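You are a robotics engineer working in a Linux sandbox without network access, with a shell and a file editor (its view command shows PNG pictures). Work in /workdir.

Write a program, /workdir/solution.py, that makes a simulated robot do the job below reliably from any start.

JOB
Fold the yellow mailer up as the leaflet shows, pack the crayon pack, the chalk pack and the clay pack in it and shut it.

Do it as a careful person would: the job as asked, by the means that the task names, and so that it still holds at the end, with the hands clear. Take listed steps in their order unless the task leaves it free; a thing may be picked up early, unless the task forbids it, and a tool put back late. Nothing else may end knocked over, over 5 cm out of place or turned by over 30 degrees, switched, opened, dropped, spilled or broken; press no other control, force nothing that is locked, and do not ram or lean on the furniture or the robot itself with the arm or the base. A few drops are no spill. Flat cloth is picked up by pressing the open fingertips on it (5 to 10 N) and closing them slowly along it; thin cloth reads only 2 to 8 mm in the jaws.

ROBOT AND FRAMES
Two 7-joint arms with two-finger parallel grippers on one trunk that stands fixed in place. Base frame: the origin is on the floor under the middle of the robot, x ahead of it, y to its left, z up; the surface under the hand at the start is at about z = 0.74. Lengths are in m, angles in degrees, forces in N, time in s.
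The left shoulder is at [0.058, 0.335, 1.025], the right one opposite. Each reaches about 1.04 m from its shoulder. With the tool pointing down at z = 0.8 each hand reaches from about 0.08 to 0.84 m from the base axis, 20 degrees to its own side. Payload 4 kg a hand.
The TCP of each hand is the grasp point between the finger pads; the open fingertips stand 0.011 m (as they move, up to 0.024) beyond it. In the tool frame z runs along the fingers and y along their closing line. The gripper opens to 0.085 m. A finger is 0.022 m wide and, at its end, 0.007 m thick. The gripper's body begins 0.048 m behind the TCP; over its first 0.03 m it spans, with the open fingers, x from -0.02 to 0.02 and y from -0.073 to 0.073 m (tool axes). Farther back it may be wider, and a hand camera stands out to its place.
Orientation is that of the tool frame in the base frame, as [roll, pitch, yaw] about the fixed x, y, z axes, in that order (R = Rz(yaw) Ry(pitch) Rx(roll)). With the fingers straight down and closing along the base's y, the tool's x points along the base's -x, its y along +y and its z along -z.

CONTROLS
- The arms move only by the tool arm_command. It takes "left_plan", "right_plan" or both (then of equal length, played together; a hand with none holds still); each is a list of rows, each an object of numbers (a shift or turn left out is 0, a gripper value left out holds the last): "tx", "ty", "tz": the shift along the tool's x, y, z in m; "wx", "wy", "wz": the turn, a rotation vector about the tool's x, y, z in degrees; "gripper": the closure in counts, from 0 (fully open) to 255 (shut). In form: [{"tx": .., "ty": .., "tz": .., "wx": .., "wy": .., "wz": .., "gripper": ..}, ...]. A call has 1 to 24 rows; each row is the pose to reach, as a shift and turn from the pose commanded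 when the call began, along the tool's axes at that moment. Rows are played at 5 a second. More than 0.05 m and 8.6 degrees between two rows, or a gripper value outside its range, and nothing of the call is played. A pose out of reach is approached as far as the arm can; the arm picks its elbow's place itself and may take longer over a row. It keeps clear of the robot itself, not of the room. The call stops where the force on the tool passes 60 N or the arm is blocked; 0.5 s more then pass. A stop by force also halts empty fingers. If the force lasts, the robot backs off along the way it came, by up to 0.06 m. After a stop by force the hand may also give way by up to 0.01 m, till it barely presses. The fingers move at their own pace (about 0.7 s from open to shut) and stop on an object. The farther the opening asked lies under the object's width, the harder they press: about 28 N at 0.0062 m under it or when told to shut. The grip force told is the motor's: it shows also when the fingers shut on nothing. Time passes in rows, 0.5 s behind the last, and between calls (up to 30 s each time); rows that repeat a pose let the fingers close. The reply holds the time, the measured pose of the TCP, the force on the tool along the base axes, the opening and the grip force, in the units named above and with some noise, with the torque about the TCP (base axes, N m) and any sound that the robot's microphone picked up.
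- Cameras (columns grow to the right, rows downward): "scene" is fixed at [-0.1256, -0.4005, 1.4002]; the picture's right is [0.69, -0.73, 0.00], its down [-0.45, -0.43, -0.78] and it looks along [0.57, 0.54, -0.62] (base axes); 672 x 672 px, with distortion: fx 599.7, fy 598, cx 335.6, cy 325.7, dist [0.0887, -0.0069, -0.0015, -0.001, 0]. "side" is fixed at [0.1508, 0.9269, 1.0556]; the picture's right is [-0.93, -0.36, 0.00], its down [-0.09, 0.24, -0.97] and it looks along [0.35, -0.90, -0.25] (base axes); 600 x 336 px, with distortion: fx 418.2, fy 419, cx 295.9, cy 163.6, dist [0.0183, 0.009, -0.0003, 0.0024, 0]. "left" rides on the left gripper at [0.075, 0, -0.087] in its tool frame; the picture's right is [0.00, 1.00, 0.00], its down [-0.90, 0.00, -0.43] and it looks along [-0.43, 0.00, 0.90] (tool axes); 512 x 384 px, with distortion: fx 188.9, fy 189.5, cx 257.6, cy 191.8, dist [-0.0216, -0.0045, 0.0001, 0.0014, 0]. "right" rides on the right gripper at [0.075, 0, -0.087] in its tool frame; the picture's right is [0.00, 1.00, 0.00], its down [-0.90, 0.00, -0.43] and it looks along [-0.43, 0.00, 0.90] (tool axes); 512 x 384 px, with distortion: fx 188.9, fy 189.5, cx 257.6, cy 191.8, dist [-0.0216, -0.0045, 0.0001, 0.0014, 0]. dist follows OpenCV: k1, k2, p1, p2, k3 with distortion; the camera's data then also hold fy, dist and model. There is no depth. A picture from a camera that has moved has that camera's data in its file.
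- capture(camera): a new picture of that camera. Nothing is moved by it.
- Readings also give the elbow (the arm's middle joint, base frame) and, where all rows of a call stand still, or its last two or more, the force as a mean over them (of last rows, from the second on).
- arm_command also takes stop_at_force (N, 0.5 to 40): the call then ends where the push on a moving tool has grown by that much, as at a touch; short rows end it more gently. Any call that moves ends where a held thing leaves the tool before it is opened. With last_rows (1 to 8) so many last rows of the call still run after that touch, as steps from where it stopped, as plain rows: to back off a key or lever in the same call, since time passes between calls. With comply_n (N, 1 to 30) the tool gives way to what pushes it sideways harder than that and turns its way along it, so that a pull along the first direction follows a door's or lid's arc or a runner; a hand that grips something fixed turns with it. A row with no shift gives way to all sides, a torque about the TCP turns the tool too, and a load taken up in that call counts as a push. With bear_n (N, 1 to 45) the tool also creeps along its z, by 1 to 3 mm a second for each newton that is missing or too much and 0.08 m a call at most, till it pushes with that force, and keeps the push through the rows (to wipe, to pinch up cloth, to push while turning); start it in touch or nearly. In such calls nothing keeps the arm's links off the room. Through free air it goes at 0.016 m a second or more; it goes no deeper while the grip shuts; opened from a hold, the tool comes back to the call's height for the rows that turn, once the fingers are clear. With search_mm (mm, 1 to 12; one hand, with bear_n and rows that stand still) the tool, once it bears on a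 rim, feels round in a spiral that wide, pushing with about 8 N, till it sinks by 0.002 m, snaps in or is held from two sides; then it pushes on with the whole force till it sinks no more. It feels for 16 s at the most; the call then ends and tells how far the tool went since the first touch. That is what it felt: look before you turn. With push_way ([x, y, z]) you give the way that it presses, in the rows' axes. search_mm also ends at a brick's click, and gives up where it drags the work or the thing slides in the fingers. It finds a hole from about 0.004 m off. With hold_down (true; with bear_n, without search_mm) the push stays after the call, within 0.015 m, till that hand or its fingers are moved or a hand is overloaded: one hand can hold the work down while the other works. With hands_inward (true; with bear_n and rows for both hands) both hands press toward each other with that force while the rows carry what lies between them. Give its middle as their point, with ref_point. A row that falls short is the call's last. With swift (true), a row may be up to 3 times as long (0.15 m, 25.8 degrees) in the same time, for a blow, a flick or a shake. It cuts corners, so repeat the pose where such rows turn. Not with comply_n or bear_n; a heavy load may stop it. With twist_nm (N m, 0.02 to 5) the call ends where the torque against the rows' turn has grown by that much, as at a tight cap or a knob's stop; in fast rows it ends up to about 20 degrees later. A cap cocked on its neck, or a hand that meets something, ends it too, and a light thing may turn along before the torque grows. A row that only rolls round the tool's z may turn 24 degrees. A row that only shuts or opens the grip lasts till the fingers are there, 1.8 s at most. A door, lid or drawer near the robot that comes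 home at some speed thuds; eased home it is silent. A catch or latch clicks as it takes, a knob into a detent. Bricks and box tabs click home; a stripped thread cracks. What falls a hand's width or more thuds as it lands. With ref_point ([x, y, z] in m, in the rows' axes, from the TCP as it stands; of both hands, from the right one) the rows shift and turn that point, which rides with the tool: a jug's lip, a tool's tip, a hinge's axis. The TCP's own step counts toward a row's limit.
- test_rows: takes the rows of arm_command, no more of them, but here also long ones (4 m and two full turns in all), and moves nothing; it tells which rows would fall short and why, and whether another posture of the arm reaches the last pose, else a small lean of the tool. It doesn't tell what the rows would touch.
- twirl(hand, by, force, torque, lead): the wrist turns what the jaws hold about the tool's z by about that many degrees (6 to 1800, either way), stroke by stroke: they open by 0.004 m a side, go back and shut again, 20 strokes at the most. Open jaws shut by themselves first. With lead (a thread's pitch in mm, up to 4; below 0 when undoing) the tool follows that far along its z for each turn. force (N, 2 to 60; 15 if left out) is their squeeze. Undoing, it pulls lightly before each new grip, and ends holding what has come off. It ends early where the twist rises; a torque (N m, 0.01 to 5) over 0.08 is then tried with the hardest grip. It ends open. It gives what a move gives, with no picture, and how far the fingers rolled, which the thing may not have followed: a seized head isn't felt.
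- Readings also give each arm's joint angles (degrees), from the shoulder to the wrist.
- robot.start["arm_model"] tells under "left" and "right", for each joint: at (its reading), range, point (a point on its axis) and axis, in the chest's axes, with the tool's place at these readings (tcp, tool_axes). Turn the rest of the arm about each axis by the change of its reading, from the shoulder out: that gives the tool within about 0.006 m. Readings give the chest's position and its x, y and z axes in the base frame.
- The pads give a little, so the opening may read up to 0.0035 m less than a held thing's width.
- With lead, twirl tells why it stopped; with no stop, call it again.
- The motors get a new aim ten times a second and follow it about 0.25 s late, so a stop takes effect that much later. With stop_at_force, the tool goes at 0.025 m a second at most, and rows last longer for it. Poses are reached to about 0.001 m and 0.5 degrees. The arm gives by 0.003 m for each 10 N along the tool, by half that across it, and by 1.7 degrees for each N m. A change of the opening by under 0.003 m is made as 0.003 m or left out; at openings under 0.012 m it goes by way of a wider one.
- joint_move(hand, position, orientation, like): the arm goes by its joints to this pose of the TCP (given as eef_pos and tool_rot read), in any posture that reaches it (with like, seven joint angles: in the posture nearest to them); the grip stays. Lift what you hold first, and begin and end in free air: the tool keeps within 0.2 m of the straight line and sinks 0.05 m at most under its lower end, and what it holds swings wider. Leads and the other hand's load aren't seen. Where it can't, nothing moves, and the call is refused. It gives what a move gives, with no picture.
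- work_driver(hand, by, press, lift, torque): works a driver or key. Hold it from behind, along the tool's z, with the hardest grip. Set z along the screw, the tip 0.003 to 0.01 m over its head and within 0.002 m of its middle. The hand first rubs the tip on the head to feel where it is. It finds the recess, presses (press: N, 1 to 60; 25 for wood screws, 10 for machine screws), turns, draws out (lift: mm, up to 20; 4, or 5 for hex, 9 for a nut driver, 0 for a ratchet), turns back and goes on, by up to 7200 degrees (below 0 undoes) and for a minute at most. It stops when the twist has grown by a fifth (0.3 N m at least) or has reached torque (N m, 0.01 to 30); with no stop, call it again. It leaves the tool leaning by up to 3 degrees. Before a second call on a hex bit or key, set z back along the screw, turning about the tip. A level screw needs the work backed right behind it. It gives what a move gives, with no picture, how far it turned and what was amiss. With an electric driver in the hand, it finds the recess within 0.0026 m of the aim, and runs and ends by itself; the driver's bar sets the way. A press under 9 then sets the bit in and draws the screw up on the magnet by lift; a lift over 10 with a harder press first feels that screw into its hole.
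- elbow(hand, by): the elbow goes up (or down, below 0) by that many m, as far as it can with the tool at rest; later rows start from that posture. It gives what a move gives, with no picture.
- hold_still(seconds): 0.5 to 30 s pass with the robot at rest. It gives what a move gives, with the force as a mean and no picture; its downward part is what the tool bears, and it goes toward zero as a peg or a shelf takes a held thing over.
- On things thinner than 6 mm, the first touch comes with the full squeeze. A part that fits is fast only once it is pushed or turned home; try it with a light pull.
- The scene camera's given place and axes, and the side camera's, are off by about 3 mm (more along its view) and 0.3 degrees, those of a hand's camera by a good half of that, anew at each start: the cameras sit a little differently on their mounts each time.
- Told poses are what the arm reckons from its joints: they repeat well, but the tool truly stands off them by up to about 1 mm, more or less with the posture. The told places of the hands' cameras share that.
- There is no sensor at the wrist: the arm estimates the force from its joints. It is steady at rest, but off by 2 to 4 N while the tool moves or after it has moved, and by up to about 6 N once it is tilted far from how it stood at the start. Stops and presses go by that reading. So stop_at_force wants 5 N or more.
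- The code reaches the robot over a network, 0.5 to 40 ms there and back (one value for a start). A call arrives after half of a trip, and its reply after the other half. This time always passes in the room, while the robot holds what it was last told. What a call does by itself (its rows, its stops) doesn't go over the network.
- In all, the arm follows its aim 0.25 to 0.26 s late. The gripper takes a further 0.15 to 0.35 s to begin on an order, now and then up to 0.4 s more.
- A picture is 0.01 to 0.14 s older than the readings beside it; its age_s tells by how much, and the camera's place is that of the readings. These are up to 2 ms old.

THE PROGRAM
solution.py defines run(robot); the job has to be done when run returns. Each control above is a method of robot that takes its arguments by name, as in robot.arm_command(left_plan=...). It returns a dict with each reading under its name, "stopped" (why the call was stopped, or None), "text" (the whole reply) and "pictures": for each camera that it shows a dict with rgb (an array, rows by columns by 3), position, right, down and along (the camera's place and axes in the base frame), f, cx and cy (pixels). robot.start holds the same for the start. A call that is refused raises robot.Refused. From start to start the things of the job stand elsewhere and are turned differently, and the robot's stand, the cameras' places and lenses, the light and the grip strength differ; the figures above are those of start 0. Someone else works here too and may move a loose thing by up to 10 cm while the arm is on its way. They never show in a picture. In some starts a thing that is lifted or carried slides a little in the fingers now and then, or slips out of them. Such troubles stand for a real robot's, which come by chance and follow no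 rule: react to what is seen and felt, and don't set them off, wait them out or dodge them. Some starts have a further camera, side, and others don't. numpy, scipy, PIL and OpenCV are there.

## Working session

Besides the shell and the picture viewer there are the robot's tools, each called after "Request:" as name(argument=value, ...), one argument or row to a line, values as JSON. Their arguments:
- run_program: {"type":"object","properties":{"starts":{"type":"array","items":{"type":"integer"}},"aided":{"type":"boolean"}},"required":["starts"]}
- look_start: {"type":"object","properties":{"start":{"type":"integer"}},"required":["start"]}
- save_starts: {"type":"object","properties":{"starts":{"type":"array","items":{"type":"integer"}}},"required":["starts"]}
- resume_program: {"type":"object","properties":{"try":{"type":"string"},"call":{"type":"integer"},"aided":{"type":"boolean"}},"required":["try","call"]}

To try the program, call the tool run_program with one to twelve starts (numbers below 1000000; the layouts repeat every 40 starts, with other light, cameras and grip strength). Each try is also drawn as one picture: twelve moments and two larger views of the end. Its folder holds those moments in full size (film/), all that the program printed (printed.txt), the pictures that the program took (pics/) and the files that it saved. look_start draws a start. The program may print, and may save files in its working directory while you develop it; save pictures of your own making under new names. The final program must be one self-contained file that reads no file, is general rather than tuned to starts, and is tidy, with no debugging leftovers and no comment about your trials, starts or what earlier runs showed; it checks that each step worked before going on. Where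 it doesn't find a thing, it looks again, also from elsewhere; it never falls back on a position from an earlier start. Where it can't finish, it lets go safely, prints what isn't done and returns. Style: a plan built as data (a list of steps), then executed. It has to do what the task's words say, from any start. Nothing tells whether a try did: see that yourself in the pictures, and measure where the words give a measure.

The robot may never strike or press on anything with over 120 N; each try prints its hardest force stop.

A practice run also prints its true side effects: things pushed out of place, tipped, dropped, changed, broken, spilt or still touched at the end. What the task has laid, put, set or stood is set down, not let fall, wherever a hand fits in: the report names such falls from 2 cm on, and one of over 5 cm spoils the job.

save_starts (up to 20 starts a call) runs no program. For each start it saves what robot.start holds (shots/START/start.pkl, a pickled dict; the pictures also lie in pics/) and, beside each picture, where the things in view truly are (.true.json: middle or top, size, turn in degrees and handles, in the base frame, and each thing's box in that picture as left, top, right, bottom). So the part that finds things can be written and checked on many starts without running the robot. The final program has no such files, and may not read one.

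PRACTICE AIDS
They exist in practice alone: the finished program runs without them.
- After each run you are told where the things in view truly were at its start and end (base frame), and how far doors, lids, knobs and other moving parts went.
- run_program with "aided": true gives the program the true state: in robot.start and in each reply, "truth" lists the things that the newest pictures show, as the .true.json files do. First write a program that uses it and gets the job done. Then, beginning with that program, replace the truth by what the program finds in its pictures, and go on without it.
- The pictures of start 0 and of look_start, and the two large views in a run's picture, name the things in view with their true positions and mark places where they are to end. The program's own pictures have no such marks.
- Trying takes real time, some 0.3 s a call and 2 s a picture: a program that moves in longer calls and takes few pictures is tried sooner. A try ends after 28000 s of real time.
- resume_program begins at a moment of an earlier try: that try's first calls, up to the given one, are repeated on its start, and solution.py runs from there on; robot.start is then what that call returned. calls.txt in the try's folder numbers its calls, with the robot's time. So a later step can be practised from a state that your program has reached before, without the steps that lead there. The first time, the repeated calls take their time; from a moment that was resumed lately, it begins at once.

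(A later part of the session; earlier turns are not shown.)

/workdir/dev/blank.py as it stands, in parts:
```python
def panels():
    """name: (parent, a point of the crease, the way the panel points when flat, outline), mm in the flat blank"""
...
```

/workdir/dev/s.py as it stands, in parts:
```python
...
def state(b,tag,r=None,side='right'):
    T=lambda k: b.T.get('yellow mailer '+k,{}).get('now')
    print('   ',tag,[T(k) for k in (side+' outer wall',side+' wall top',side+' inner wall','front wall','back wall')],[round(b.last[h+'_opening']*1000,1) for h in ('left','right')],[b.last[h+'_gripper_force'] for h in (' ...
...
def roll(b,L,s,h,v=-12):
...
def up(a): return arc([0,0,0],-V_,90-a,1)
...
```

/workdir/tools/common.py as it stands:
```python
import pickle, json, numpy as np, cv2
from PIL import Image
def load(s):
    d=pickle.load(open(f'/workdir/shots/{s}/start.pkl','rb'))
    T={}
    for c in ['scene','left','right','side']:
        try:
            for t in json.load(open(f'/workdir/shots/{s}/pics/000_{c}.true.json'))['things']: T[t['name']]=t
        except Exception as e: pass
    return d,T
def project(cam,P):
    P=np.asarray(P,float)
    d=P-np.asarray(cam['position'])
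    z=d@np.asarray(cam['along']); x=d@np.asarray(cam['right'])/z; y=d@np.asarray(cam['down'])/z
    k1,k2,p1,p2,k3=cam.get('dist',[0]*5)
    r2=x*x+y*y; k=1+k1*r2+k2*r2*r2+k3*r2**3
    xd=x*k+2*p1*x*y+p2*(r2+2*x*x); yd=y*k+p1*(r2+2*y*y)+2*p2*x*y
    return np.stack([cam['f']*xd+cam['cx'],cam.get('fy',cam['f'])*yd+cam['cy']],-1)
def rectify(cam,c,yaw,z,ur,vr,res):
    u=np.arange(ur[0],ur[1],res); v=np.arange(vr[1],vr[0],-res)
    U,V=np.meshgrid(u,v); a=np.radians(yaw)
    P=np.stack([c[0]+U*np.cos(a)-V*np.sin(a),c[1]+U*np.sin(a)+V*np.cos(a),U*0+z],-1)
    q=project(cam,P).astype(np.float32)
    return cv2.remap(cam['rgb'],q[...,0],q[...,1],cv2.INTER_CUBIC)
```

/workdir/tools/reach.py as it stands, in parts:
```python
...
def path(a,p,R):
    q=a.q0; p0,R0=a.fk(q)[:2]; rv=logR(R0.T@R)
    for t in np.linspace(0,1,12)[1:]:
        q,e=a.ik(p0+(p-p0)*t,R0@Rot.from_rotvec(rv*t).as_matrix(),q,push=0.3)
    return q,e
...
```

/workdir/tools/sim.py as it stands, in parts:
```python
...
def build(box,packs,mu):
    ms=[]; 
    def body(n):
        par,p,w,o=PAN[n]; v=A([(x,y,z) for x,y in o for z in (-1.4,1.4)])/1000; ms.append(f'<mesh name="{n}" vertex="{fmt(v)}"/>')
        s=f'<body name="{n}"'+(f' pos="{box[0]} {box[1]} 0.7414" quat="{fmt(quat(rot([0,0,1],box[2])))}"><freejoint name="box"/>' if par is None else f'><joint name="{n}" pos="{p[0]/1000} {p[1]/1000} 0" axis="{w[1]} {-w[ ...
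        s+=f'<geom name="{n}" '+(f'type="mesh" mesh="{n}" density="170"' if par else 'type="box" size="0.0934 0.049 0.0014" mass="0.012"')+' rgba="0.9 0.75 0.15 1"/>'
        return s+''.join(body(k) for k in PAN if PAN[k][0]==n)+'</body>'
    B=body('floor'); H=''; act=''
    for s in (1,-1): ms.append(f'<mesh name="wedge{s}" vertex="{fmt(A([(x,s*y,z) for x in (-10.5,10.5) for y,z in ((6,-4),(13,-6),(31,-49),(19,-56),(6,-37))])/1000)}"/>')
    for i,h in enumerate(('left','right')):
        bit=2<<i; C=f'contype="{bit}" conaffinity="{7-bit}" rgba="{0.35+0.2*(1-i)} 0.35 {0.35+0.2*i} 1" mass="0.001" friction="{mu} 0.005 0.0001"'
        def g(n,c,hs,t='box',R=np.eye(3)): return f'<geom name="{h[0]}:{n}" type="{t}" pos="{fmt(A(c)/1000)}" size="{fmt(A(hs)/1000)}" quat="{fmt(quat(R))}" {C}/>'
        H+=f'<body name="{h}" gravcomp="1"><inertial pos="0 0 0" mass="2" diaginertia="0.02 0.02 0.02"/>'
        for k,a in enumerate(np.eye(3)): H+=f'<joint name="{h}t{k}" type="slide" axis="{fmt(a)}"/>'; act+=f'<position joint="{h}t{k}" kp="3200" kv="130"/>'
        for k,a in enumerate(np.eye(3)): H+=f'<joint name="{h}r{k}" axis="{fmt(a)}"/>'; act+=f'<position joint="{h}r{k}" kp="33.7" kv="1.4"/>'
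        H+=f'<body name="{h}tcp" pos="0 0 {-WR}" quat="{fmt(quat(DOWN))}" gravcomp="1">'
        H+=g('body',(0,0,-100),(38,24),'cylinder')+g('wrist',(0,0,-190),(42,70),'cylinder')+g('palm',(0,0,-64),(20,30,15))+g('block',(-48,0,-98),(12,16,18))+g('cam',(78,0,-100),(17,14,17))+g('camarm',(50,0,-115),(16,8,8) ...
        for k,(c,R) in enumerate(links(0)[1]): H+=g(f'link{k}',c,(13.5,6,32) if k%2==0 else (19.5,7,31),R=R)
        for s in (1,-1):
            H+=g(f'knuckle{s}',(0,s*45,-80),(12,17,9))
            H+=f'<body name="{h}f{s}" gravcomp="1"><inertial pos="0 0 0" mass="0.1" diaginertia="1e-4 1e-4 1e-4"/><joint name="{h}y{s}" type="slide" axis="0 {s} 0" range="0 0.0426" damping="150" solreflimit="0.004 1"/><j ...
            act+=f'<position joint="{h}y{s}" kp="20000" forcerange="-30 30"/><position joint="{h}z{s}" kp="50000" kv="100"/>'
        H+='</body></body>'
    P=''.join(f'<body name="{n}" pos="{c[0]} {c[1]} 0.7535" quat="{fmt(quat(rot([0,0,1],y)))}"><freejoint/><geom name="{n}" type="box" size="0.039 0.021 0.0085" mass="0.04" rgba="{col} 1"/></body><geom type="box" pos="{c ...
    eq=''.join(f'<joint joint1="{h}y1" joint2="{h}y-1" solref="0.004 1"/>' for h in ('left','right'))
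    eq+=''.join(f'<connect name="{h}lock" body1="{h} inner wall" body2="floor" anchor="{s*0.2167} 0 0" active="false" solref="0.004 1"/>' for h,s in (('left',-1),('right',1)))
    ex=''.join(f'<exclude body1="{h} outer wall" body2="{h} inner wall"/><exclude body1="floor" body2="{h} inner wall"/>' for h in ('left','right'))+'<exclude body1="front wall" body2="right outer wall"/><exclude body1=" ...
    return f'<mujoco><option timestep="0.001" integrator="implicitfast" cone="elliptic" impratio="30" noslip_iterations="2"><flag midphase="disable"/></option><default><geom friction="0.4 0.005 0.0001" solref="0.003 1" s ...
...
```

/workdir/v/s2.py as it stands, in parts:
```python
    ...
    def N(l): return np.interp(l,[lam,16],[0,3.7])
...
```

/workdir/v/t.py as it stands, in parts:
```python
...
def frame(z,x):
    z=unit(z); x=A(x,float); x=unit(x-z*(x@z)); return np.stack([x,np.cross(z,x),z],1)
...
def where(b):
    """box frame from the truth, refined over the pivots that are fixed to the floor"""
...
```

```bash
cd /workdir; cat > tools/col.py <<'E'
import sys,glob; sys.path.insert(0,'tools'); sys.path.insert(0,'dev')
from common import *; from blank import panels
P=panels()
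def masks(cam,m):
    a=np.radians(m['yaw']); M=np.zeros(cam['rgb'].shape[:2],np.uint8)
    for n,(par,h,o,poly) in P.items():
        p=np.array(poly)/1000; w=np.c_[m['centre'][0]+p[:,0]*np.cos(a)-p[:,1]*np.sin(a),m['centre'][1]+p[:,0]*np.sin(a)+p[:,1]*np.cos(a),0.742+0*p[:,0]]
        cv2.fillPoly(M,[np.round(project(cam,w)).astype(np.int32)],1)
    k=lambda n:np.ones((n,n),np.uint8)
    return cv2.erode(cv2.dilate(M,k(3)),k(11))>0,(cv2.dilate(M,k(41))>0)&~(cv2.dilate(M,k(9))>0)
for s in range(40):
    d,T=load(s); cam=d['pictures']['left']; i,o=masks(cam,T['yellow mailer'])
    x=cv2.GaussianBlur(cam['rgb'].astype(np.float32),(0,0),1)+4; R,G,B=x[...,0],x[...,1],x[...,2]; ok=(R>1.15*B)&(R>60)
    f=(G-B)/(G+B); g=(R-G)/(R+G); h=(G-B)/np.maximum(R-B,1)
    pc=lambda a,m:np.percentile(a[m&ok],[1,50,99]).round(2)
    if s%2==0 or s==15: print(s,'gb',pc(f,i),pc(f,o),'hue',pc(h,i),pc(h,o),'R',pc(R,i).astype(int))
E
python3 tools/col.py
```

```text
0 gb [0.35 0.46 0.5 ] [0.1  0.13 0.17] hue [0.7  0.74 0.87] [0.5  0.57 0.97] R [206 254 258]
2 gb [0.34 0.44 0.5 ] [0.07 0.12 0.16] hue [0.68 0.72 0.8 ] [0.45 0.53 0.63] R [174 222 241]
4 gb [0.4  0.49 0.54] [0.06 0.15 0.19] hue [0.64 0.68 0.69] [0.46 0.5  0.54] R [171 205 234]
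6 gb [0.38 0.47 0.51] [0.05 0.14 0.39] hue [0.71 0.74 0.77] [0.55 0.58 0.7 ] R [185 215 238]
8 gb [0.37 0.47 0.51] [0.08 0.14 0.16] hue [0.74 0.77 0.79] [0.54 0.62 0.74] R [164 205 226]
10 gb [0.36 0.47 0.51] [0.08 0.13 0.17] hue [0.69 0.73 0.75] [0.42 0.55 0.63] R [207 242 255]
12 gb [0.39 0.47 0.51] [0.09 0.13 0.15] hue [0.73 0.75 0.78] [0.46 0.58 0.67] R [180 211 236]
14 gb [0.38 0.46 0.51] [0.08 0.15 0.18] hue [0.71 0.75 0.82] [0.5  0.58 0.74] R [218 253 258]
15 gb [0.4  0.49 0.54] [0.07 0.17 0.21] hue [0.66 0.74 0.87] [0.48 0.58 0.88] R [194 257 258]
16 gb [0.35 0.46 0.5 ] [0.04 0.11 0.14] hue [0.64 0.68 0.7 ] [0.25 0.46 0.49] R [158 215 230]
18 gb [0.34 0.46 0.5 ] [0.06 0.12 0.16] hue [0.68 0.72 0.74] [0.43 0.52 0.56] R [188 218 238]
20 gb [0.39 0.47 0.52] [0.05 0.13 0.18] hue [0.67 0.71 0.75] [0.47 0.52 0.6 ] R [171 206 221]
22 gb [0.37 0.46 0.5 ] [0.06 0.13 0.15] hue [0.69 0.73 0.77] [0.49 0.53 0.8 ] R [200 239 258]
24 gb [0.37 0.47 0.51] [0.04 0.13 0.16] hue [0.68 0.72 0.75] [0.5  0.53 0.6 ] R [176 209 237]
26 gb [0.39 0.48 0.54] [0.04 0.15 0.42] hue [0.67 0.71 0.74] [0.39 0.53 0.65] R [176 209 220]
28 gb [0.38 0.49 0.53] [0.05 0.16 0.18] hue [0.68 0.72 0.74] [0.48 0.55 0.64] R [205 229 246]
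30 gb [0.37 0.46 0.52] [0.05 0.14 0.2 ] hue [0.7  0.75 0.83] [0.46 0.6  0.8 ] R [206 257 258]
32 gb [0.36 0.44 0.49] [0.06 0.12 0.35] hue [0.73 0.8  1.  ] [0.55 0.67 1.01] R [230 258 258]
34 gb [0.36 0.45 0.49] [0.08 0.11 0.14] hue [0.73 0.76 0.79] [0.49 0.58 0.65] R [190 223 243]
36 gb [0.38 0.47 0.52] [0.09 0.14 0.17] hue [0.66 0.72 0.82] [0.38 0.5  0.77] R [178 257 258]
38 gb [0.34 0.45 0.49] [0.06 0.12 0.25] hue [0.73 0.76 0.78] [0.53 0.58 0.7 ] R [182 222 254]
```

```bash
mkdir -p /workdir/src; cd /workdir; cat > src/10_base.py <<'E'
"""Fold the yellow mailer as its leaflet shows, pack the three art packs in it and shut it.

Lengths are in mm, angles in degrees, forces in N. Most paths are written in the mailer's own
frame: its origin is on the table under the middle of the floor, u points to the robot's right,
v toward the lid and z up. A side is +1 (right) or -1 (left).

Card springs back, so each crease is bent well past the angle at which it has to rest.
"""
from collections import namedtuple
from itertools import product

import cv2
import numpy as np
from scipy.spatial.transform import Rotation

TABLE = 740.0
U, V, Z = np.eye(3)
HANDS = ("left", "right")
SIDE = {1: "right", -1: "left"}


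class Trouble(Exception):
    """Something didn't go as planned; the step may be tried again."""


# ---------------------------------------------------------------- geometry

def vec(*values):
    return np.array(values, float)


def sin(degrees):
    return np.sin(np.radians(degrees))


def cos(degrees):
    return np.cos(np.radians(degrees))


def turn(axis, degrees):
    """The rotation about a unit axis."""
    return cv2.Rodrigues(np.asarray(axis, float) * np.radians(degrees))[0]


def wrap(degrees, period=360):
    return (degrees + period / 2) % period - period / 2


def unit(vectors):
    return vectors / np.maximum(np.linalg.norm(vectors, axis=-1, keepdims=True), 1e-9)


def raised(out, angle):
    """The level direction out, raised by an angle."""
    return cos(angle) * out + sin(angle) * Z


class Frame:
    """A frame on the table: where its origin lies and how its u axis is turned."""

    def __init__(self, x, y, yaw):
        self.x, self.y, self.yaw = x, y, yaw
        self.origin, self.axes = vec(x, y, TABLE), turn(Z, yaw)

    def to_base(self, points):
        return self.origin + np.asarray(points, float) @ self.axes.T

    def to_local(self, points):
        return (np.asarray(points, float) - self.origin) @ self.axes


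E
cat > src/20_model.py <<'E'
# ---------------------------------------------------------------- the mailer

HALF_CARD = 1.4
Panel = namedtuple("Panel", "parent hinge out outline")


def cut_blank():
    """The panels of the flat blank, parents first. Each folds up about the line through hinge
    that runs across out."""
    def mirrored(half):
        return half + [(-u, v) for u, v in reversed(half)]

    panels = {
        "floor": Panel(None, (0, 0), (0, 1), mirrored([(93.4, -49), (93.4, 49)])),
        "front wall": Panel("floor", (0, -49), (0, -1), mirrored([(90, -49), (90, -107.5), (11, -107.5), (5, -99)])),
        "back wall": Panel("floor", (0, 49), (0, 1), mirrored([(90, 49), (90, 108)])),
        "lid": Panel("back wall", (0, 108), (0, 1), mirrored([(82, 108), (82, 202.5)])),
        "tuck flap": Panel("lid", (0, 202.5), (0, 1),
                           mirrored([(77.5, 202.5), (77.5, 236), (75, 246), (68, 253.5), (58, 256.5)]))}
    ear = [(90, 52), (131, 52), (135.5, 56), (135.5, 90), (110, 105.5), (90, 106)]
    wing = [(82, 111), (95, 114), (107, 122), (117, 132), (133, 151), (133, 179), (82, 197)]
    for s, side in SIDE.items():
        for name, parent, outline in (
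                ("front ear", "front wall", [(u, -v) for u, v in ear]),
                ("back ear", "back wall", ear),
                ("lid wing", "lid", wing),
                ("outer wall", "floor", [(93.4, -50.5), (152.5, -50.5), (152.5, 50.5), (93.4, 50.5)]),
                ("wall top", f"{side} outer wall", [(152.5, -46.5), (159.2, -46.5), (159.2, 46.5), (152.5, 46.5)]),
                ("inner wall", f"{side} wall top", [(159.2, -46.5), (216.7, -43.3), (216.7, 43.3), (159.2, 46.5)])):
            panels[f"{side} {name}"] = Panel(parent, (s * outline[0][0], 0), (s, 0), [(s * u, v) for u, v in outline])
    return panels


PANELS = cut_blank()
NAMES = list(PANELS)
CORNER = vec(-230, -120)


def draw_blank():
    """Which panel covers each square millimetre of the flat blank; -1 where there is none."""
    drawing = np.full((390, 460), -1, np.int32)
    for k, panel in enumerate(PANELS.values()):
        cv2.fillPoly(drawing, [np.round(panel.outline - CORNER).astype(np.int32)], k)
    return drawing


def sample_outlines(spacing=4.0):
    """Points along all panel outlines: panel number, place, outward direction, and whether the
    card is cut there rather than creased."""
    samples = []
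    for k, panel in enumerate(PANELS.values()):
        outline = np.array(panel.outline, np.float32)
        sense = np.sign(cv2.contourArea(outline, True))
        for a, b in zip(outline, np.roll(outline, -1, axis=0)):
            out = sense * unit(vec(b[1] - a[1], a[0] - b[0]))
            count = int(np.linalg.norm(b - a) / spacing)
            for point in a + (b - a) * ((np.arange(count) + 0.5) / max(count, 1))[:, None]:
                u, v = np.round(point + 1.6 * out - CORNER).astype(int)
                beyond = DRAWING[v, u]
                creased = beyond >= 0 and (PANELS[NAMES[beyond]].parent == NAMES[k] or panel.parent == NAMES[beyond])
                samples.append((k, (*point, 0), (*out, 0), not creased))
    return [np.array(column) for column in zip(*samples)]


DRAWING = draw_blank()
EDGE_PANEL, EDGE_POINT, EDGE_OUT, EDGE_CUT = sample_outlines()


class Mailer:
    """A state of the mailer: x, y, yaw, then the angle of each panel's crease (0 is flat)."""

    def __init__(self, state):
        self.state = np.array(state, float)
        self.frame = Frame(*self.state[:3])
        self.fold = dict(zip(NAMES[1:], self.state[3:]))
        places = {"floor": (self.frame.axes, self.frame.to_base(HALF_CARD * Z))}
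        for name, angle in self.fold.items():
            panel = PANELS[name]
            axes, origin = places[panel.parent]
            hinge, bend = vec(*panel.hinge, 0), turn((panel.out[1], -panel.out[0], 0), angle)
            places[name] = (axes @ bend, origin + axes @ (hinge - bend @ hinge))
        self.axes, self.origins = (np.array(column) for column in zip(*places.values()))

    def changed(self, folds):
        return Mailer([*self.state[:3], *{**self.fold, **folds}.values()])

    def moved(self, x, y, yaw):
        return Mailer([x, y, yaw, *self.state[3:]])

    def carry(self, panel, directions):
        """Directions in the flat blank, as their panels now carry them in the base frame."""
        return np.einsum("...ij,...j->...i", self.axes[panel], directions)

    def place(self, panel, points):
        return self.origins[panel] + self.carry(panel, points)

    def outlines(self):
        return [self.place(k, np.pad(np.array(panel.outline, float), ((0, 0), (0, 1))))
                for k, panel in enumerate(PANELS.values())]

    def meets(self, eye, points):
        """For each panel and each line of sight, the share of the way from eye to the point at which
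        the line meets that panel; infinite where it passes by."""
        start = np.einsum("kij,ki->kj", self.axes, eye - self.origins)[:, None]
        way = (points - eye) @ self.axes
        share = -start[..., 2] / np.where(np.abs(way[..., 2]) < 1e-6, 1e-6, way[..., 2])
        spot = np.clip(start[..., :2] + share[..., None] * way[..., :2] - CORNER + 0.5, 0, (459, 389)).astype(int)
        inside = DRAWING[spot[..., 1], spot[..., 0]] == np.arange(len(NAMES))[:, None]
        return np.where(inside & (share > 0), share, np.inf)


E
cat > src/30_vision.py <<'E'
# ---------------------------------------------------------------- seeing

CARD_YELLOW = 0.30


def disc(size):
    return cv2.getStructuringElement(cv2.MORPH_ELLIPSE, (size, size))


def read(image, pixels):
    """The values of an image at fractional pixels."""
    flat = pixels.reshape(-1, pixels.shape[-2], 2).astype(np.float32)
    values = cv2.remap(image, flat, None, cv2.INTER_LINEAR, borderMode=cv2.BORDER_REPLICATE)
    return values.reshape(pixels.shape[:-1] + image.shape[2:])


class Picture:
    """A hand camera's picture. mount corrects the camera's told pose: a shift and a turn in its own axes."""

    def __init__(self, hand, data, mount):
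        self.hand, self.data = hand, data
        self.remount(mount)
        self.rgb = cv2.GaussianBlur(np.asarray(data["rgb"], np.float32), (0, 0), 0.6) + 4
        red, green, blue = np.moveaxis(self.rgb, 2, 0)
        self.yellow = (green - blue) / (green + blue)
        self.card = (self.yellow > CARD_YELLOW) & (red > 0.95 * green)
        light = np.log(self.rgb.sum(2))
        self.dark_line = cv2.morphologyEx(light, cv2.MORPH_BLACKHAT, disc(7))
        black = ((self.rgb.max(2) < 85) & (np.ptp(self.rgb, axis=2) < 22)).astype(np.uint8)
        gripper = cv2.dilate(cv2.morphologyEx(black, cv2.MORPH_OPEN, disc(5)), disc(13))
        self.clear = np.pad(1.0 - gripper[3:-3, 3:-3], 3).astype(np.float32)
        self.vote = (2.0 * self.card - 1).astype(np.float32) * self.clear

    def remount(self, mount):
        told = np.array([self.data[name] for name in ("right", "down", "along")], float).T
        self.mount = np.array(mount, float)
        self.eye = 1000 * np.array(self.data["position"], float) + told @ self.mount[:3]
        self.axes = told @ Rotation.from_rotvec(self.mount[3:], degrees=True).as_matrix()

    def project(self, points):
        local = (points - self.eye) @ self.axes
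        x, y = np.moveaxis(np.clip(local[..., :2] / np.maximum(local[..., 2:], 1), -1.8, 1.8), -1, 0)
        k1, k2, p1, p2, k3 = self.data.get("dist", [0] * 5)
        r2 = x * x + y * y
        gain = 1 + r2 * (k1 + r2 * (k2 + r2 * k3))
        x, y = x * gain + 2 * p1 * x * y + p2 * (r2 + 2 * x * x), y * gain + 2 * p2 * x * y + p1 * (r2 + 2 * y * y)
        f = self.data["f"]
        return np.stack([f * x + self.data["cx"], self.data.get("fy", f) * y + self.data["cy"]], -1)

    def covered(self, mailer):
        """The pixels that the mailer would cover."""
        mask = np.zeros(self.card.shape, np.uint8)
        for outline in mailer.outlines():
            cv2.fillPoly(mask, [np.round(8 * self.project(outline)).astype(np.int32)], 1, shift=3)
        return mask > 0


def search_pose(mailer, pictures, reach, swing):
    """The mailer where most of it lies on yellow, within reach and swing of where it was."""
    points = mailer.frame.to_local(np.concatenate(
        [(outline + share * (outline.mean(0) - outline)) for outline in mailer.outlines() for share in (0.12, 0.6)]))
    best = mailer.state[:3]
    for step in (24, 8, 3):
        shifts = np.array(list(product(np.arange(-reach, reach + 1, step), repeat=2)))
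        votes = [cv2.GaussianBlur(picture.vote, (0, 0), step / 6) for picture in pictures]
        scores = []
        for yaw in best[2] + np.arange(-swing, swing + 1, step / 3):
            placed = Frame(*best[:2], yaw).to_base(points) + np.pad(shifts, ((0, 0), (0, 1)))[:, None]
            score = sum(read(vote, picture.project(placed)).sum(1) for vote, picture in zip(votes, pictures))
            scores.append((score.max(), *(best[:2] + shifts[score.argmax()]), yaw))
        best, reach, swing = np.array(max(scores)[1:]), step, step / 3
    return mailer.moved(*best)


Edges = namedtuple("Edges", "panel point pixel normal outer")


def visible_edges(mailer, picture):
    """The edge points that a picture should show: outer ones, where yellow ends, and inner ones,
    where the card's dark cut face stands before other panels."""
    middle = mailer.place(EDGE_PANEL, EDGE_POINT)
    sight = unit(middle - picture.eye)
    distance = np.linalg.norm(middle - picture.eye, axis=1)
    pixel_size = distance / picture.data["f"]
    out, face = mailer.carry(EDGE_PANEL, EDGE_OUT), mailer.axes[EDGE_PANEL, :, 2]
    across = unit(np.cross(np.cross(face, out), sight))
    across *= np.where((across * out).sum(1) < 0, -1, 1)[:, None]
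    offset = across * pixel_size[:, None]
    others = EDGE_PANEL != np.arange(len(NAMES))[:, None]
    before = [np.where(others, mailer.meets(picture.eye, middle + k * offset), np.inf).min(0) for k in (-2, 0)]
    unhidden = np.minimum(*before) > 1 - 6 / distance
    inside, near, far = (np.isfinite(mailer.meets(picture.eye, middle + k * offset)).any(0) for k in (-3.5, 2.5, 5))
    outer = inside & ~near & ~far
    inner = inside & near & far & EDGE_CUT & (-2 * HALF_CARD * (sight * out).sum(1) > 0.75 * pixel_size)
    point = EDGE_POINT - np.outer(outer * HALF_CARD * np.sign((sight * face).sum(1)), Z)
    pixel = picture.project(mailer.place(EDGE_PANEL, point))
    tangent = unit(picture.project(middle + np.cross(face, out)) - picture.project(middle))
    normal = tangent[:, ::-1] * (1, -1)
    normal *= np.sign((normal * (picture.project(middle + offset) - picture.project(middle))).sum(1))[:, None]
    keep = unhidden & (outer | inner) & (read(picture.clear, pixel) > 0.99)
    return Edges(EDGE_PANEL[keep], point[keep], pixel[keep], normal[keep], outer[keep])


def find_edges(edges, picture, reach):
    """How many pixels along its normal each edge really lies; NaN where it isn't found."""
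    steps = np.arange(-reach - 2, reach + 2.1, 0.5)
    line = edges.pixel[:, None] + steps[:, None] * edges.normal[:, None]
    yellow, dark = read(picture.yellow, line), read(picture.dark_line, line)
    inside, outside = yellow[:, :-6], yellow[:, 6:]
    drop = (inside - outside) * (inside > CARD_YELLOW) * (outside < CARD_YELLOW)
    strength = np.where(edges.outer[:, None], drop / 0.1, dark[:, 3:-3] / 0.15)
    strength *= read(picture.clear, line)[:, 3:-3] > 0.5
    middle = steps[3:-3]
    peak = (strength * np.exp(-0.3 * (middle / reach) ** 2)).argmax(1)
    weight = np.maximum(strength - 0.5 * strength.max(1, keepdims=True), 0) * (np.abs(middle - middle[peak, None]) < 2)
    found = strength[np.arange(len(peak)), peak] > 1
    return np.where(found, (weight * middle).sum(1) / np.maximum(weight.sum(1), 1e-9), np.nan)


def fit(mailer, pictures, slack, mount_slack=0):
    """Draw the model's edges onto the pictures' edges. slack tells how far each number of the state
    may be off, mount_slack the same for the cameras' mounts, which are then corrected too.
    Returns the mailer and the share of its outer edges that lie where the pictures show them."""
    count = len(mailer.state)
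    mounts = {picture.hand: picture.mount for picture in pictures}
    slack = np.concatenate([slack, *[mount_slack * vec(1, 1, 1, 0.1, 0.1, 0.1)] * len(mounts)])
    free = np.flatnonzero(slack)
    first = np.concatenate([mailer.state, *mounts.values()])

    def adopt(numbers):
        for picture in pictures:
            picture.remount(numbers[count:].reshape(-1, 6)[list(mounts).index(picture.hand)])
        return Mailer(numbers[:count])

    def along_normals(numbers):
        model = adopt(numbers)
        return np.concatenate([(picture.project(model.place(e.panel, e.point)) * e.normal).sum(1)
                               for picture, e in zip(pictures, edges)])

    numbers = first.copy()
    for reach in (7, 5, 3, 2, 2):
        mailer = adopt(numbers)
        edges = [visible_edges(mailer, picture) for picture in pictures]
        seen = [(e, picture) for e, picture in zip(edges, pictures) if len(e.panel)]
        if not seen:
            return mailer, 0.0
        miss = np.concatenate([find_edges(e, picture, reach) for e, picture in seen])
        found, now = np.isfinite(miss), along_normals(numbers)
        slopes = np.stack([(along_normals(numbers + 0.1 * np.eye(len(first))[k]) - now) / 0.1 for k in free], 1)[found]
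        left, prior = miss[found], np.diag(slack[free] ** -2.0)
        for scale in (reach, reach / 2, reach / 3):
            weighted = slopes.T * (0.5 / (1 + (left / scale) ** 2) ** 2)
            change = np.linalg.solve(weighted @ slopes + prior,
                                     weighted @ miss[found] + prior @ (first - numbers)[free])
            left = miss[found] - slopes @ change
        numbers[free] += change
    outer = np.concatenate([e.outer for e in edges])
    return adopt(numbers), (np.abs(left[outer[found]]) < 1.5).sum() / max(outer.sum(), 40)


E
cat > tools/vis.py <<'E'
import sys,glob,pickle,time,json
from PIL import Image
exec(''.join(open(f).read() for f in sorted(glob.glob('/workdir/src/[123]*.py'))))
np.set_printoptions(precision=2,suppress=True,linewidth=200)
def true_mailer(T):
    m=T['yellow mailer']; P=[[0,0]]; Q=[m['centre'][:2]]
    f={n:T.get('yellow mailer '+n,{}).get('now',0) for n in NAMES[1:]}
    return Mailer([m['centre'][0]*1000,m['centre'][1]*1000,m['yaw'],*f.values()])
def draw(m,p,k=2,crop=None):
    im=cv2.resize(np.asarray(p.data['rgb']),None,fx=k,fy=k,interpolation=cv2.INTER_CUBIC); e=visible_edges(m,p); d=find_edges(e,p,2) if len(e.panel) else []
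    for q,o,x in zip(e.pixel,e.outer,d): cv2.circle(im,tuple(np.round(((q+.5)*k-.5)*8).astype(int)),8,(255,0,0) if not abs(x)<1.5 else (0,90,255) if o else (0,255,255),-1,shift=3)
    return im if crop is None else im[crop[0]*k:crop[1]*k]
def save(ims,cols,name='/workdir/v/a.png'):
    ims=ims+[ims[0]*0]*(-len(ims)%cols); Image.fromarray(np.vstack([np.hstack(ims[i:i+cols]) for i in range(0,len(ims),cols)])).save(name)
E
cat > v/t1.py <<'E'
exec(open('/workdir/tools/vis.py').read())
ims=[]
for f in sorted(glob.glob('runs/057*/shots.pkl')):
    S,T=pickle.load(open(f,'rb')); P=[Picture(HANDS[i%2],d,np.zeros(6)) for i,d in enumerate(S)]; t=time.time()
    m=search_pose(Mailer([400,180,-90]+[0]*16),P[:2],300,180); tm=true_mailer(T); t1=time.time()-t
    sl=np.r_[10,10,5,np.zeros(16)]; out=[]
    for p in P[2:]:
        a,q=fit(m,[p],sl); out.append((a.state-tm.state)[:2].round(1))
    a,q=fit(m,P,sl,2.0)
    print(f[13:16],(m.state-tm.state)[:3],*out,'joint',(a.state-tm.state)[:3],round(q,2),P[0].mount,P[1].mount,round(t1,1),round(time.time()-t,1))
    if len(ims)<4: ims+=[draw(a,P[2]),draw(a,P[5])]
save(ims,2)
E
python3 v/t1.py
```

```text
t0/ [-3.  0.  0.] [-3.2 -3. ] [-3.5 -0.1] [1.1 0.9] [ 0.3 -0.9] joint [-1.13 -0.85 -0.19] 0.97 [ 2.04  1.59 -0.27 -0.08  0.03 -0.03] [ 0.61  1.32  0.64 -0.08 -0.16  0.04] 0.8 1.3
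t15 [-2.   -3.    0.33] [-2.4 -3.6] [-1.1  0.6] [ 3.2 -1.7] [-0.6  1.6] joint [-0.47 -0.21  0.09] 0.96 [ 2.52  1.09  4.74  0.05 -0.23  0.22] [ 1.57 -0.93  1.34 -0.1  -0.13  0.18] 0.5 1.0
t16 [-4.    0.    0.33] [-3.  2.] [-3.8  1.1] [0.8 2.6] [2.  1.5] joint [-1.13  1.52 -0.06] 0.97 [ 1.68  2.42 -1.87 -0.11 -0.1  -0.03] [-0.02  1.29 -0.42 -0.3   0.    0.01] 0.5 1.0
t2/ [  57.     11.   -134.67] [51.5  9.3] [48.4 11.8] [47.3 15. ] [51.1 11. ] joint [  49.04   11.87 -131.85] 0.14 [ 1.25 -1.   -0.67  0.06  0.12  0.  ] [ 0.06  1.03 -0.36 -0.05  0.    0.  ] 0.6 1.0
t26 [ 57. -34.  96.] [ 44.3 -38.4] [ 44.2 -42.4] [ 52.9 -35.5] [ 53.9 -34.5] joint [ 47.05 -36.07  93.46] 0.15 [ 0.63  2.35 -3.01 -0.1  -0.07 -0.05] [-0.27  1.79 -3.49 -0.05  0.17 -0.  ] 0.6 1.0
t28 [ 0.   -2.    0.33] [-0.3 -1.9] [-2.3 -4. ] [ 1.2 -0.2] [ 2.3 -1.8] joint [ 0.45 -1.04  0.47] 0.97 [ 1.39  0.35 -0.26 -0.04 -0.07  0.04] [ 2.1   2.6  -2.   -0.08 -0.14  0.1 ] 0.6 1.0
t39 [-1.    1.   -0.33] [-3.1  0.2] [-0.9 -0.1] [ 1.7 -0.6] [1.9 1.9] joint [-0.1  -0.14 -0.33] 0.96 [ 0.55  1.88  0.05 -0.12  0.01 -0.16] [-0.15 -0.24  0.21 -0.23  0.13 -0.09] 0.6 1.0
t4/ [ 51.  38. -96.] [43.1 39.1] [39.5 43.5] [35.7 32.8] [32.1 45.9] joint [ 37.22  42.95 -92.38] 0.2 [ 1.65  0.62 -1.22 -0.03  0.13 -0.02] [-0.52  1.91 -3.9  -0.06  0.18  0.13] 0.6 1.0
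t7/ [ 75.     4.   137.33] [78.2 14.5] [76.4 16.8] [56.8  8. ] [54.1  6. ] joint [ 76.53  15.71 139.83] 0.07 [ 0.59  0.77  0.81 -0.05  0.08  0.05] [-0.41  0.1   0.52 -0.02 -0.04 -0.01] 0.6 1.0
t8/ [  67.      1.   -138.33] [ 71.8 -12.4] [ 74.5 -12.8] [55.3 -0.4] [54.8 -4.9] joint [  56.44   -4.08 -132.88] 0.11 [ 1.    0.73 -0.59 -0.04  0.1   0.01] [ 0.04  1.9  -0.32 -0.1   0.03  0.08] 0.6 1.0
```

```bash
cd /workdir; python3 - <<'E'
s=open('src/30_vision.py').read()
a=s.index('def search_pose'); b=s.index('Edges = namedtuple')
s=s[:a]+'''def overlap(mailer, pictures):
    """Yellow pixels that the mailer would cover, less the others that it would cover."""
    return sum(picture.vote[picture.covered(mailer)].sum() for picture in pictures)


def search_pose(mailer, pictures, reach, swing):
    """The mailer where it covers the yellow best, within reach and swing of where it was."""
    points = mailer.frame.to_local(np.concatenate(
        [outline + share * (outline.mean(0) - outline) for outline in mailer.outlines() for share in (0.05, 0.5)]))
    votes = [cv2.GaussianBlur(picture.vote, (0, 0), 2) for picture in pictures]

    def slide(place, yaw, reach):
        for step in (20, 6, 2):
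            shifts = np.array(list(product(*[step * np.arange(-(reach // step), reach // step + 1)] * 2, [0])))
            placed = Frame(*place, yaw).to_base(points) + shifts[:, None]
            score = sum(read(vote, picture.project(placed)).sum(1) for vote, picture in zip(votes, pictures))
            place, reach = place + shifts[score.argmax(), :2], min(reach, step)
        return mailer.moved(*place, yaw)

    for step in (6, 2):
        x, y, yaw = mailer.state[:3]
        mailer = max((slide(vec(x, y), yaw + more, reach) for more in np.arange(-swing, swing + 1, step)),
                     key=lambda candidate: overlap(candidate, pictures))
        reach, swing = 12, 4
    return mailer


'''+s[b:]
s=s.replace('''self.data.get("fy", f) * y + self.data["cy"]], -1)''','''self.data.get("fy", f) * y + self.data["cy"]], -1) - 0.5''')
open('src/30_vision.py','w').write(s)
E
python3 v/t1.py
```

```text
t0/ [-2.  1.  0.] [-2.4 -2.3] [-2.5  0.8] [ 0.2 -0.1] [-0.6 -1.8] joint [-1.08 -0.91 -0.15] 0.97 [ 1.35  0.87 -0.06 -0.04 -0.01 -0.03] [-0.14  0.74  0.85 -0.02 -0.18  0.04] 2.1 2.6
t15 [ 1. -2.  0.] [-1.6 -2.9] [-0.2  1.6] [ 2.5 -2.4] [-1.4  0.8] joint [-0.47 -0.17  0.1 ] 0.96 [ 1.84  0.55  4.93  0.1  -0.26  0.22] [ 0.88 -1.65  1.46 -0.07 -0.16  0.17] 1.6 2.0
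t16 [0. 2. 0.] [-2.2  2.6] [-2.9  2.3] [0.  1.6] [1.1 0.9] joint [-1.1   1.59 -0.05] 0.97 [ 1.02  1.71 -1.7  -0.07 -0.13 -0.04] [-0.72  0.7  -0.25 -0.25 -0.02  0.01] 1.5 2.0
t2/ [ 1.  1. -1.] [ 2.5 -1.8] [-0.4  0.4] [-3.2  2.4] [-1.2 -1.6] joint [-0.58  0.04 -0.51] 0.97 [ 2.83 -1.99 -2.61  0.01 -0.1   0.01] [-1.01 -0.1  -2.19 -0.11 -0.03  0.18] 1.7 2.1
t26 [ 2. -1.  0.] [-1.2  2.9] [ 0.3 -1.7] [-0.7 -0.6] [-0.2  1.8] joint [-0.51  0.59 -0.26] 0.96 [-0.45  0.64 -1.78 -0.1  -0.05 -0.27] [ 0.95  0.39 -3.32 -0.07  0.18 -0.14] 1.7 2.1
t28 [ 6. -1.  0.] [ 0.7 -1.2] [-1.4 -2.7] [ 0.2 -1.3] [ 1.4 -2.3] joint [ 0.46 -1.01  0.47] 0.97 [ 0.66 -0.26 -0.1   0.01 -0.1   0.04] [ 1.39  2.04 -1.81 -0.03 -0.17  0.09] 1.6 2.1
t39 [ 1.  1. -1.] [-2.2  0.8] [0.  0.9] [ 0.9 -1.6] [1.1 1.2] joint [-0.07 -0.08 -0.31] 0.96 [-0.13  1.16  0.23 -0.09 -0.01 -0.17] [-0.8  -0.76  0.42 -0.17  0.11 -0.1 ] 1.6 2.0
t4/ [1. 0. 1.] [-2.  -1.7] [-0.5  0.3] [-0.3 -2.9] [-1.   1.8] joint [-0.6   0.39  0.56] 0.98 [0.77 1.21 1.8  0.03 0.04 0.14] [-0.1   1.5  -1.9   0.03 -0.02 -0.11] 1.7 2.2
t7/ [-2. -1.  0.] [-0.8 -4.3] [0.9 0.4] [ 2.2 -0.8] [-1.9 -2.4] joint [ 0.32 -1.25  0.44] 0.95 [ 1.93 -0.49  2.66 -0.11  0.01  0.04] [-2.24 -0.17 -2.51 -0.08 -0.02  0.11] 1.7 2.2
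t8/ [-2. -1.  0.] [-2.3 -2.2] [-2.4  1.3] [-1.3  2.3] [-0.7 -0.9] joint [-1.81 -0.26  0.43] 0.97 [ 2.26  0.33 -1.93 -0.15  0.02  0.04] [-1.43 -0.16 -0.38 -0.2   0.05  0.01] 1.6 2.1
```

View /workdir/v/a.png

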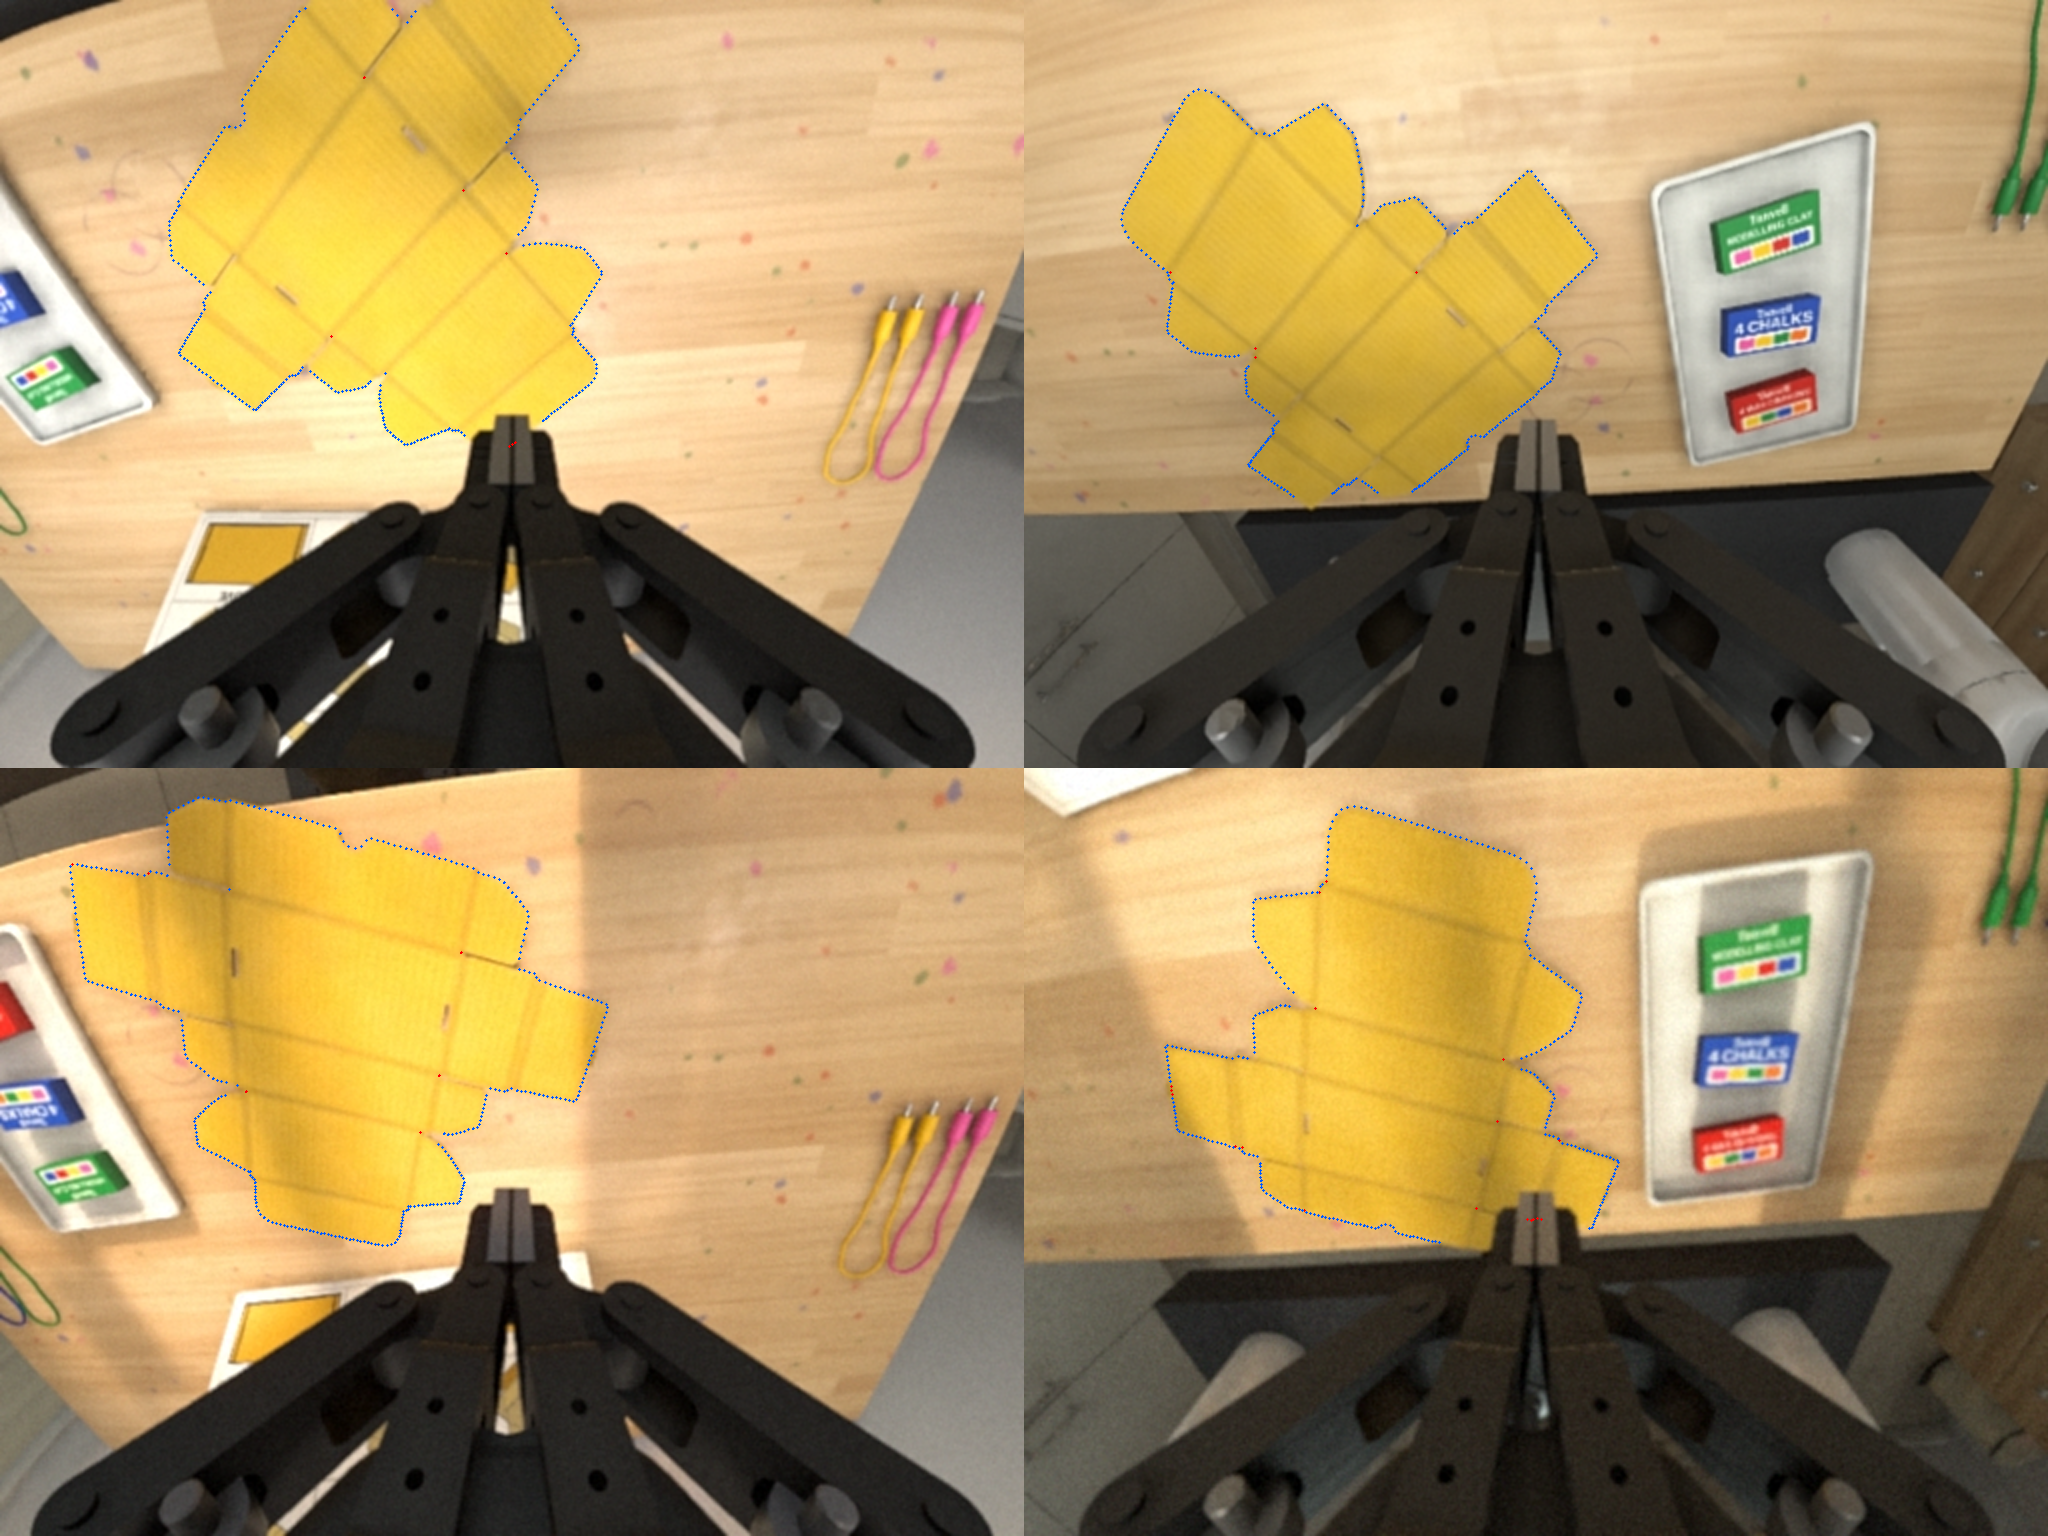

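```bash
cd /workdir; cat > v/t2.py <<'E'
exec(open('/workdir/tools/vis.py').read())
ims=[];X,Y=np.meshgrid(np.arange(850,100,-3.),np.arange(600,-400,-3.),indexing='ij'); G=np.stack([X,Y,0*X+TABLE],-1)
for f in sorted(glob.glob('runs/057*/shots.pkl'))[:6]:
    S,T=pickle.load(open(f,'rb')); P=[Picture(HANDS[i%2],d,np.zeros(6)) for i,d in enumerate(S)]
    for p in (P[1],P[4]):
        q=p.project(G); c=read(p.rgb,q); ok=read(p.clear,q)>.5; w=(c[...,0]-c[...,2])/(c[...,0]+c[...,2])
        ims+=[(np.clip(c,0,255)*ok[...,None]).astype(np.uint8),cv2.applyColorMap(np.clip(w*255/0.4,0,255).astype(np.uint8),cv2.COLORMAP_JET)[...,::-1]*ok[...,None]]
save(ims,4)
E
python3 v/t2.py
```

```text
(no output)
```

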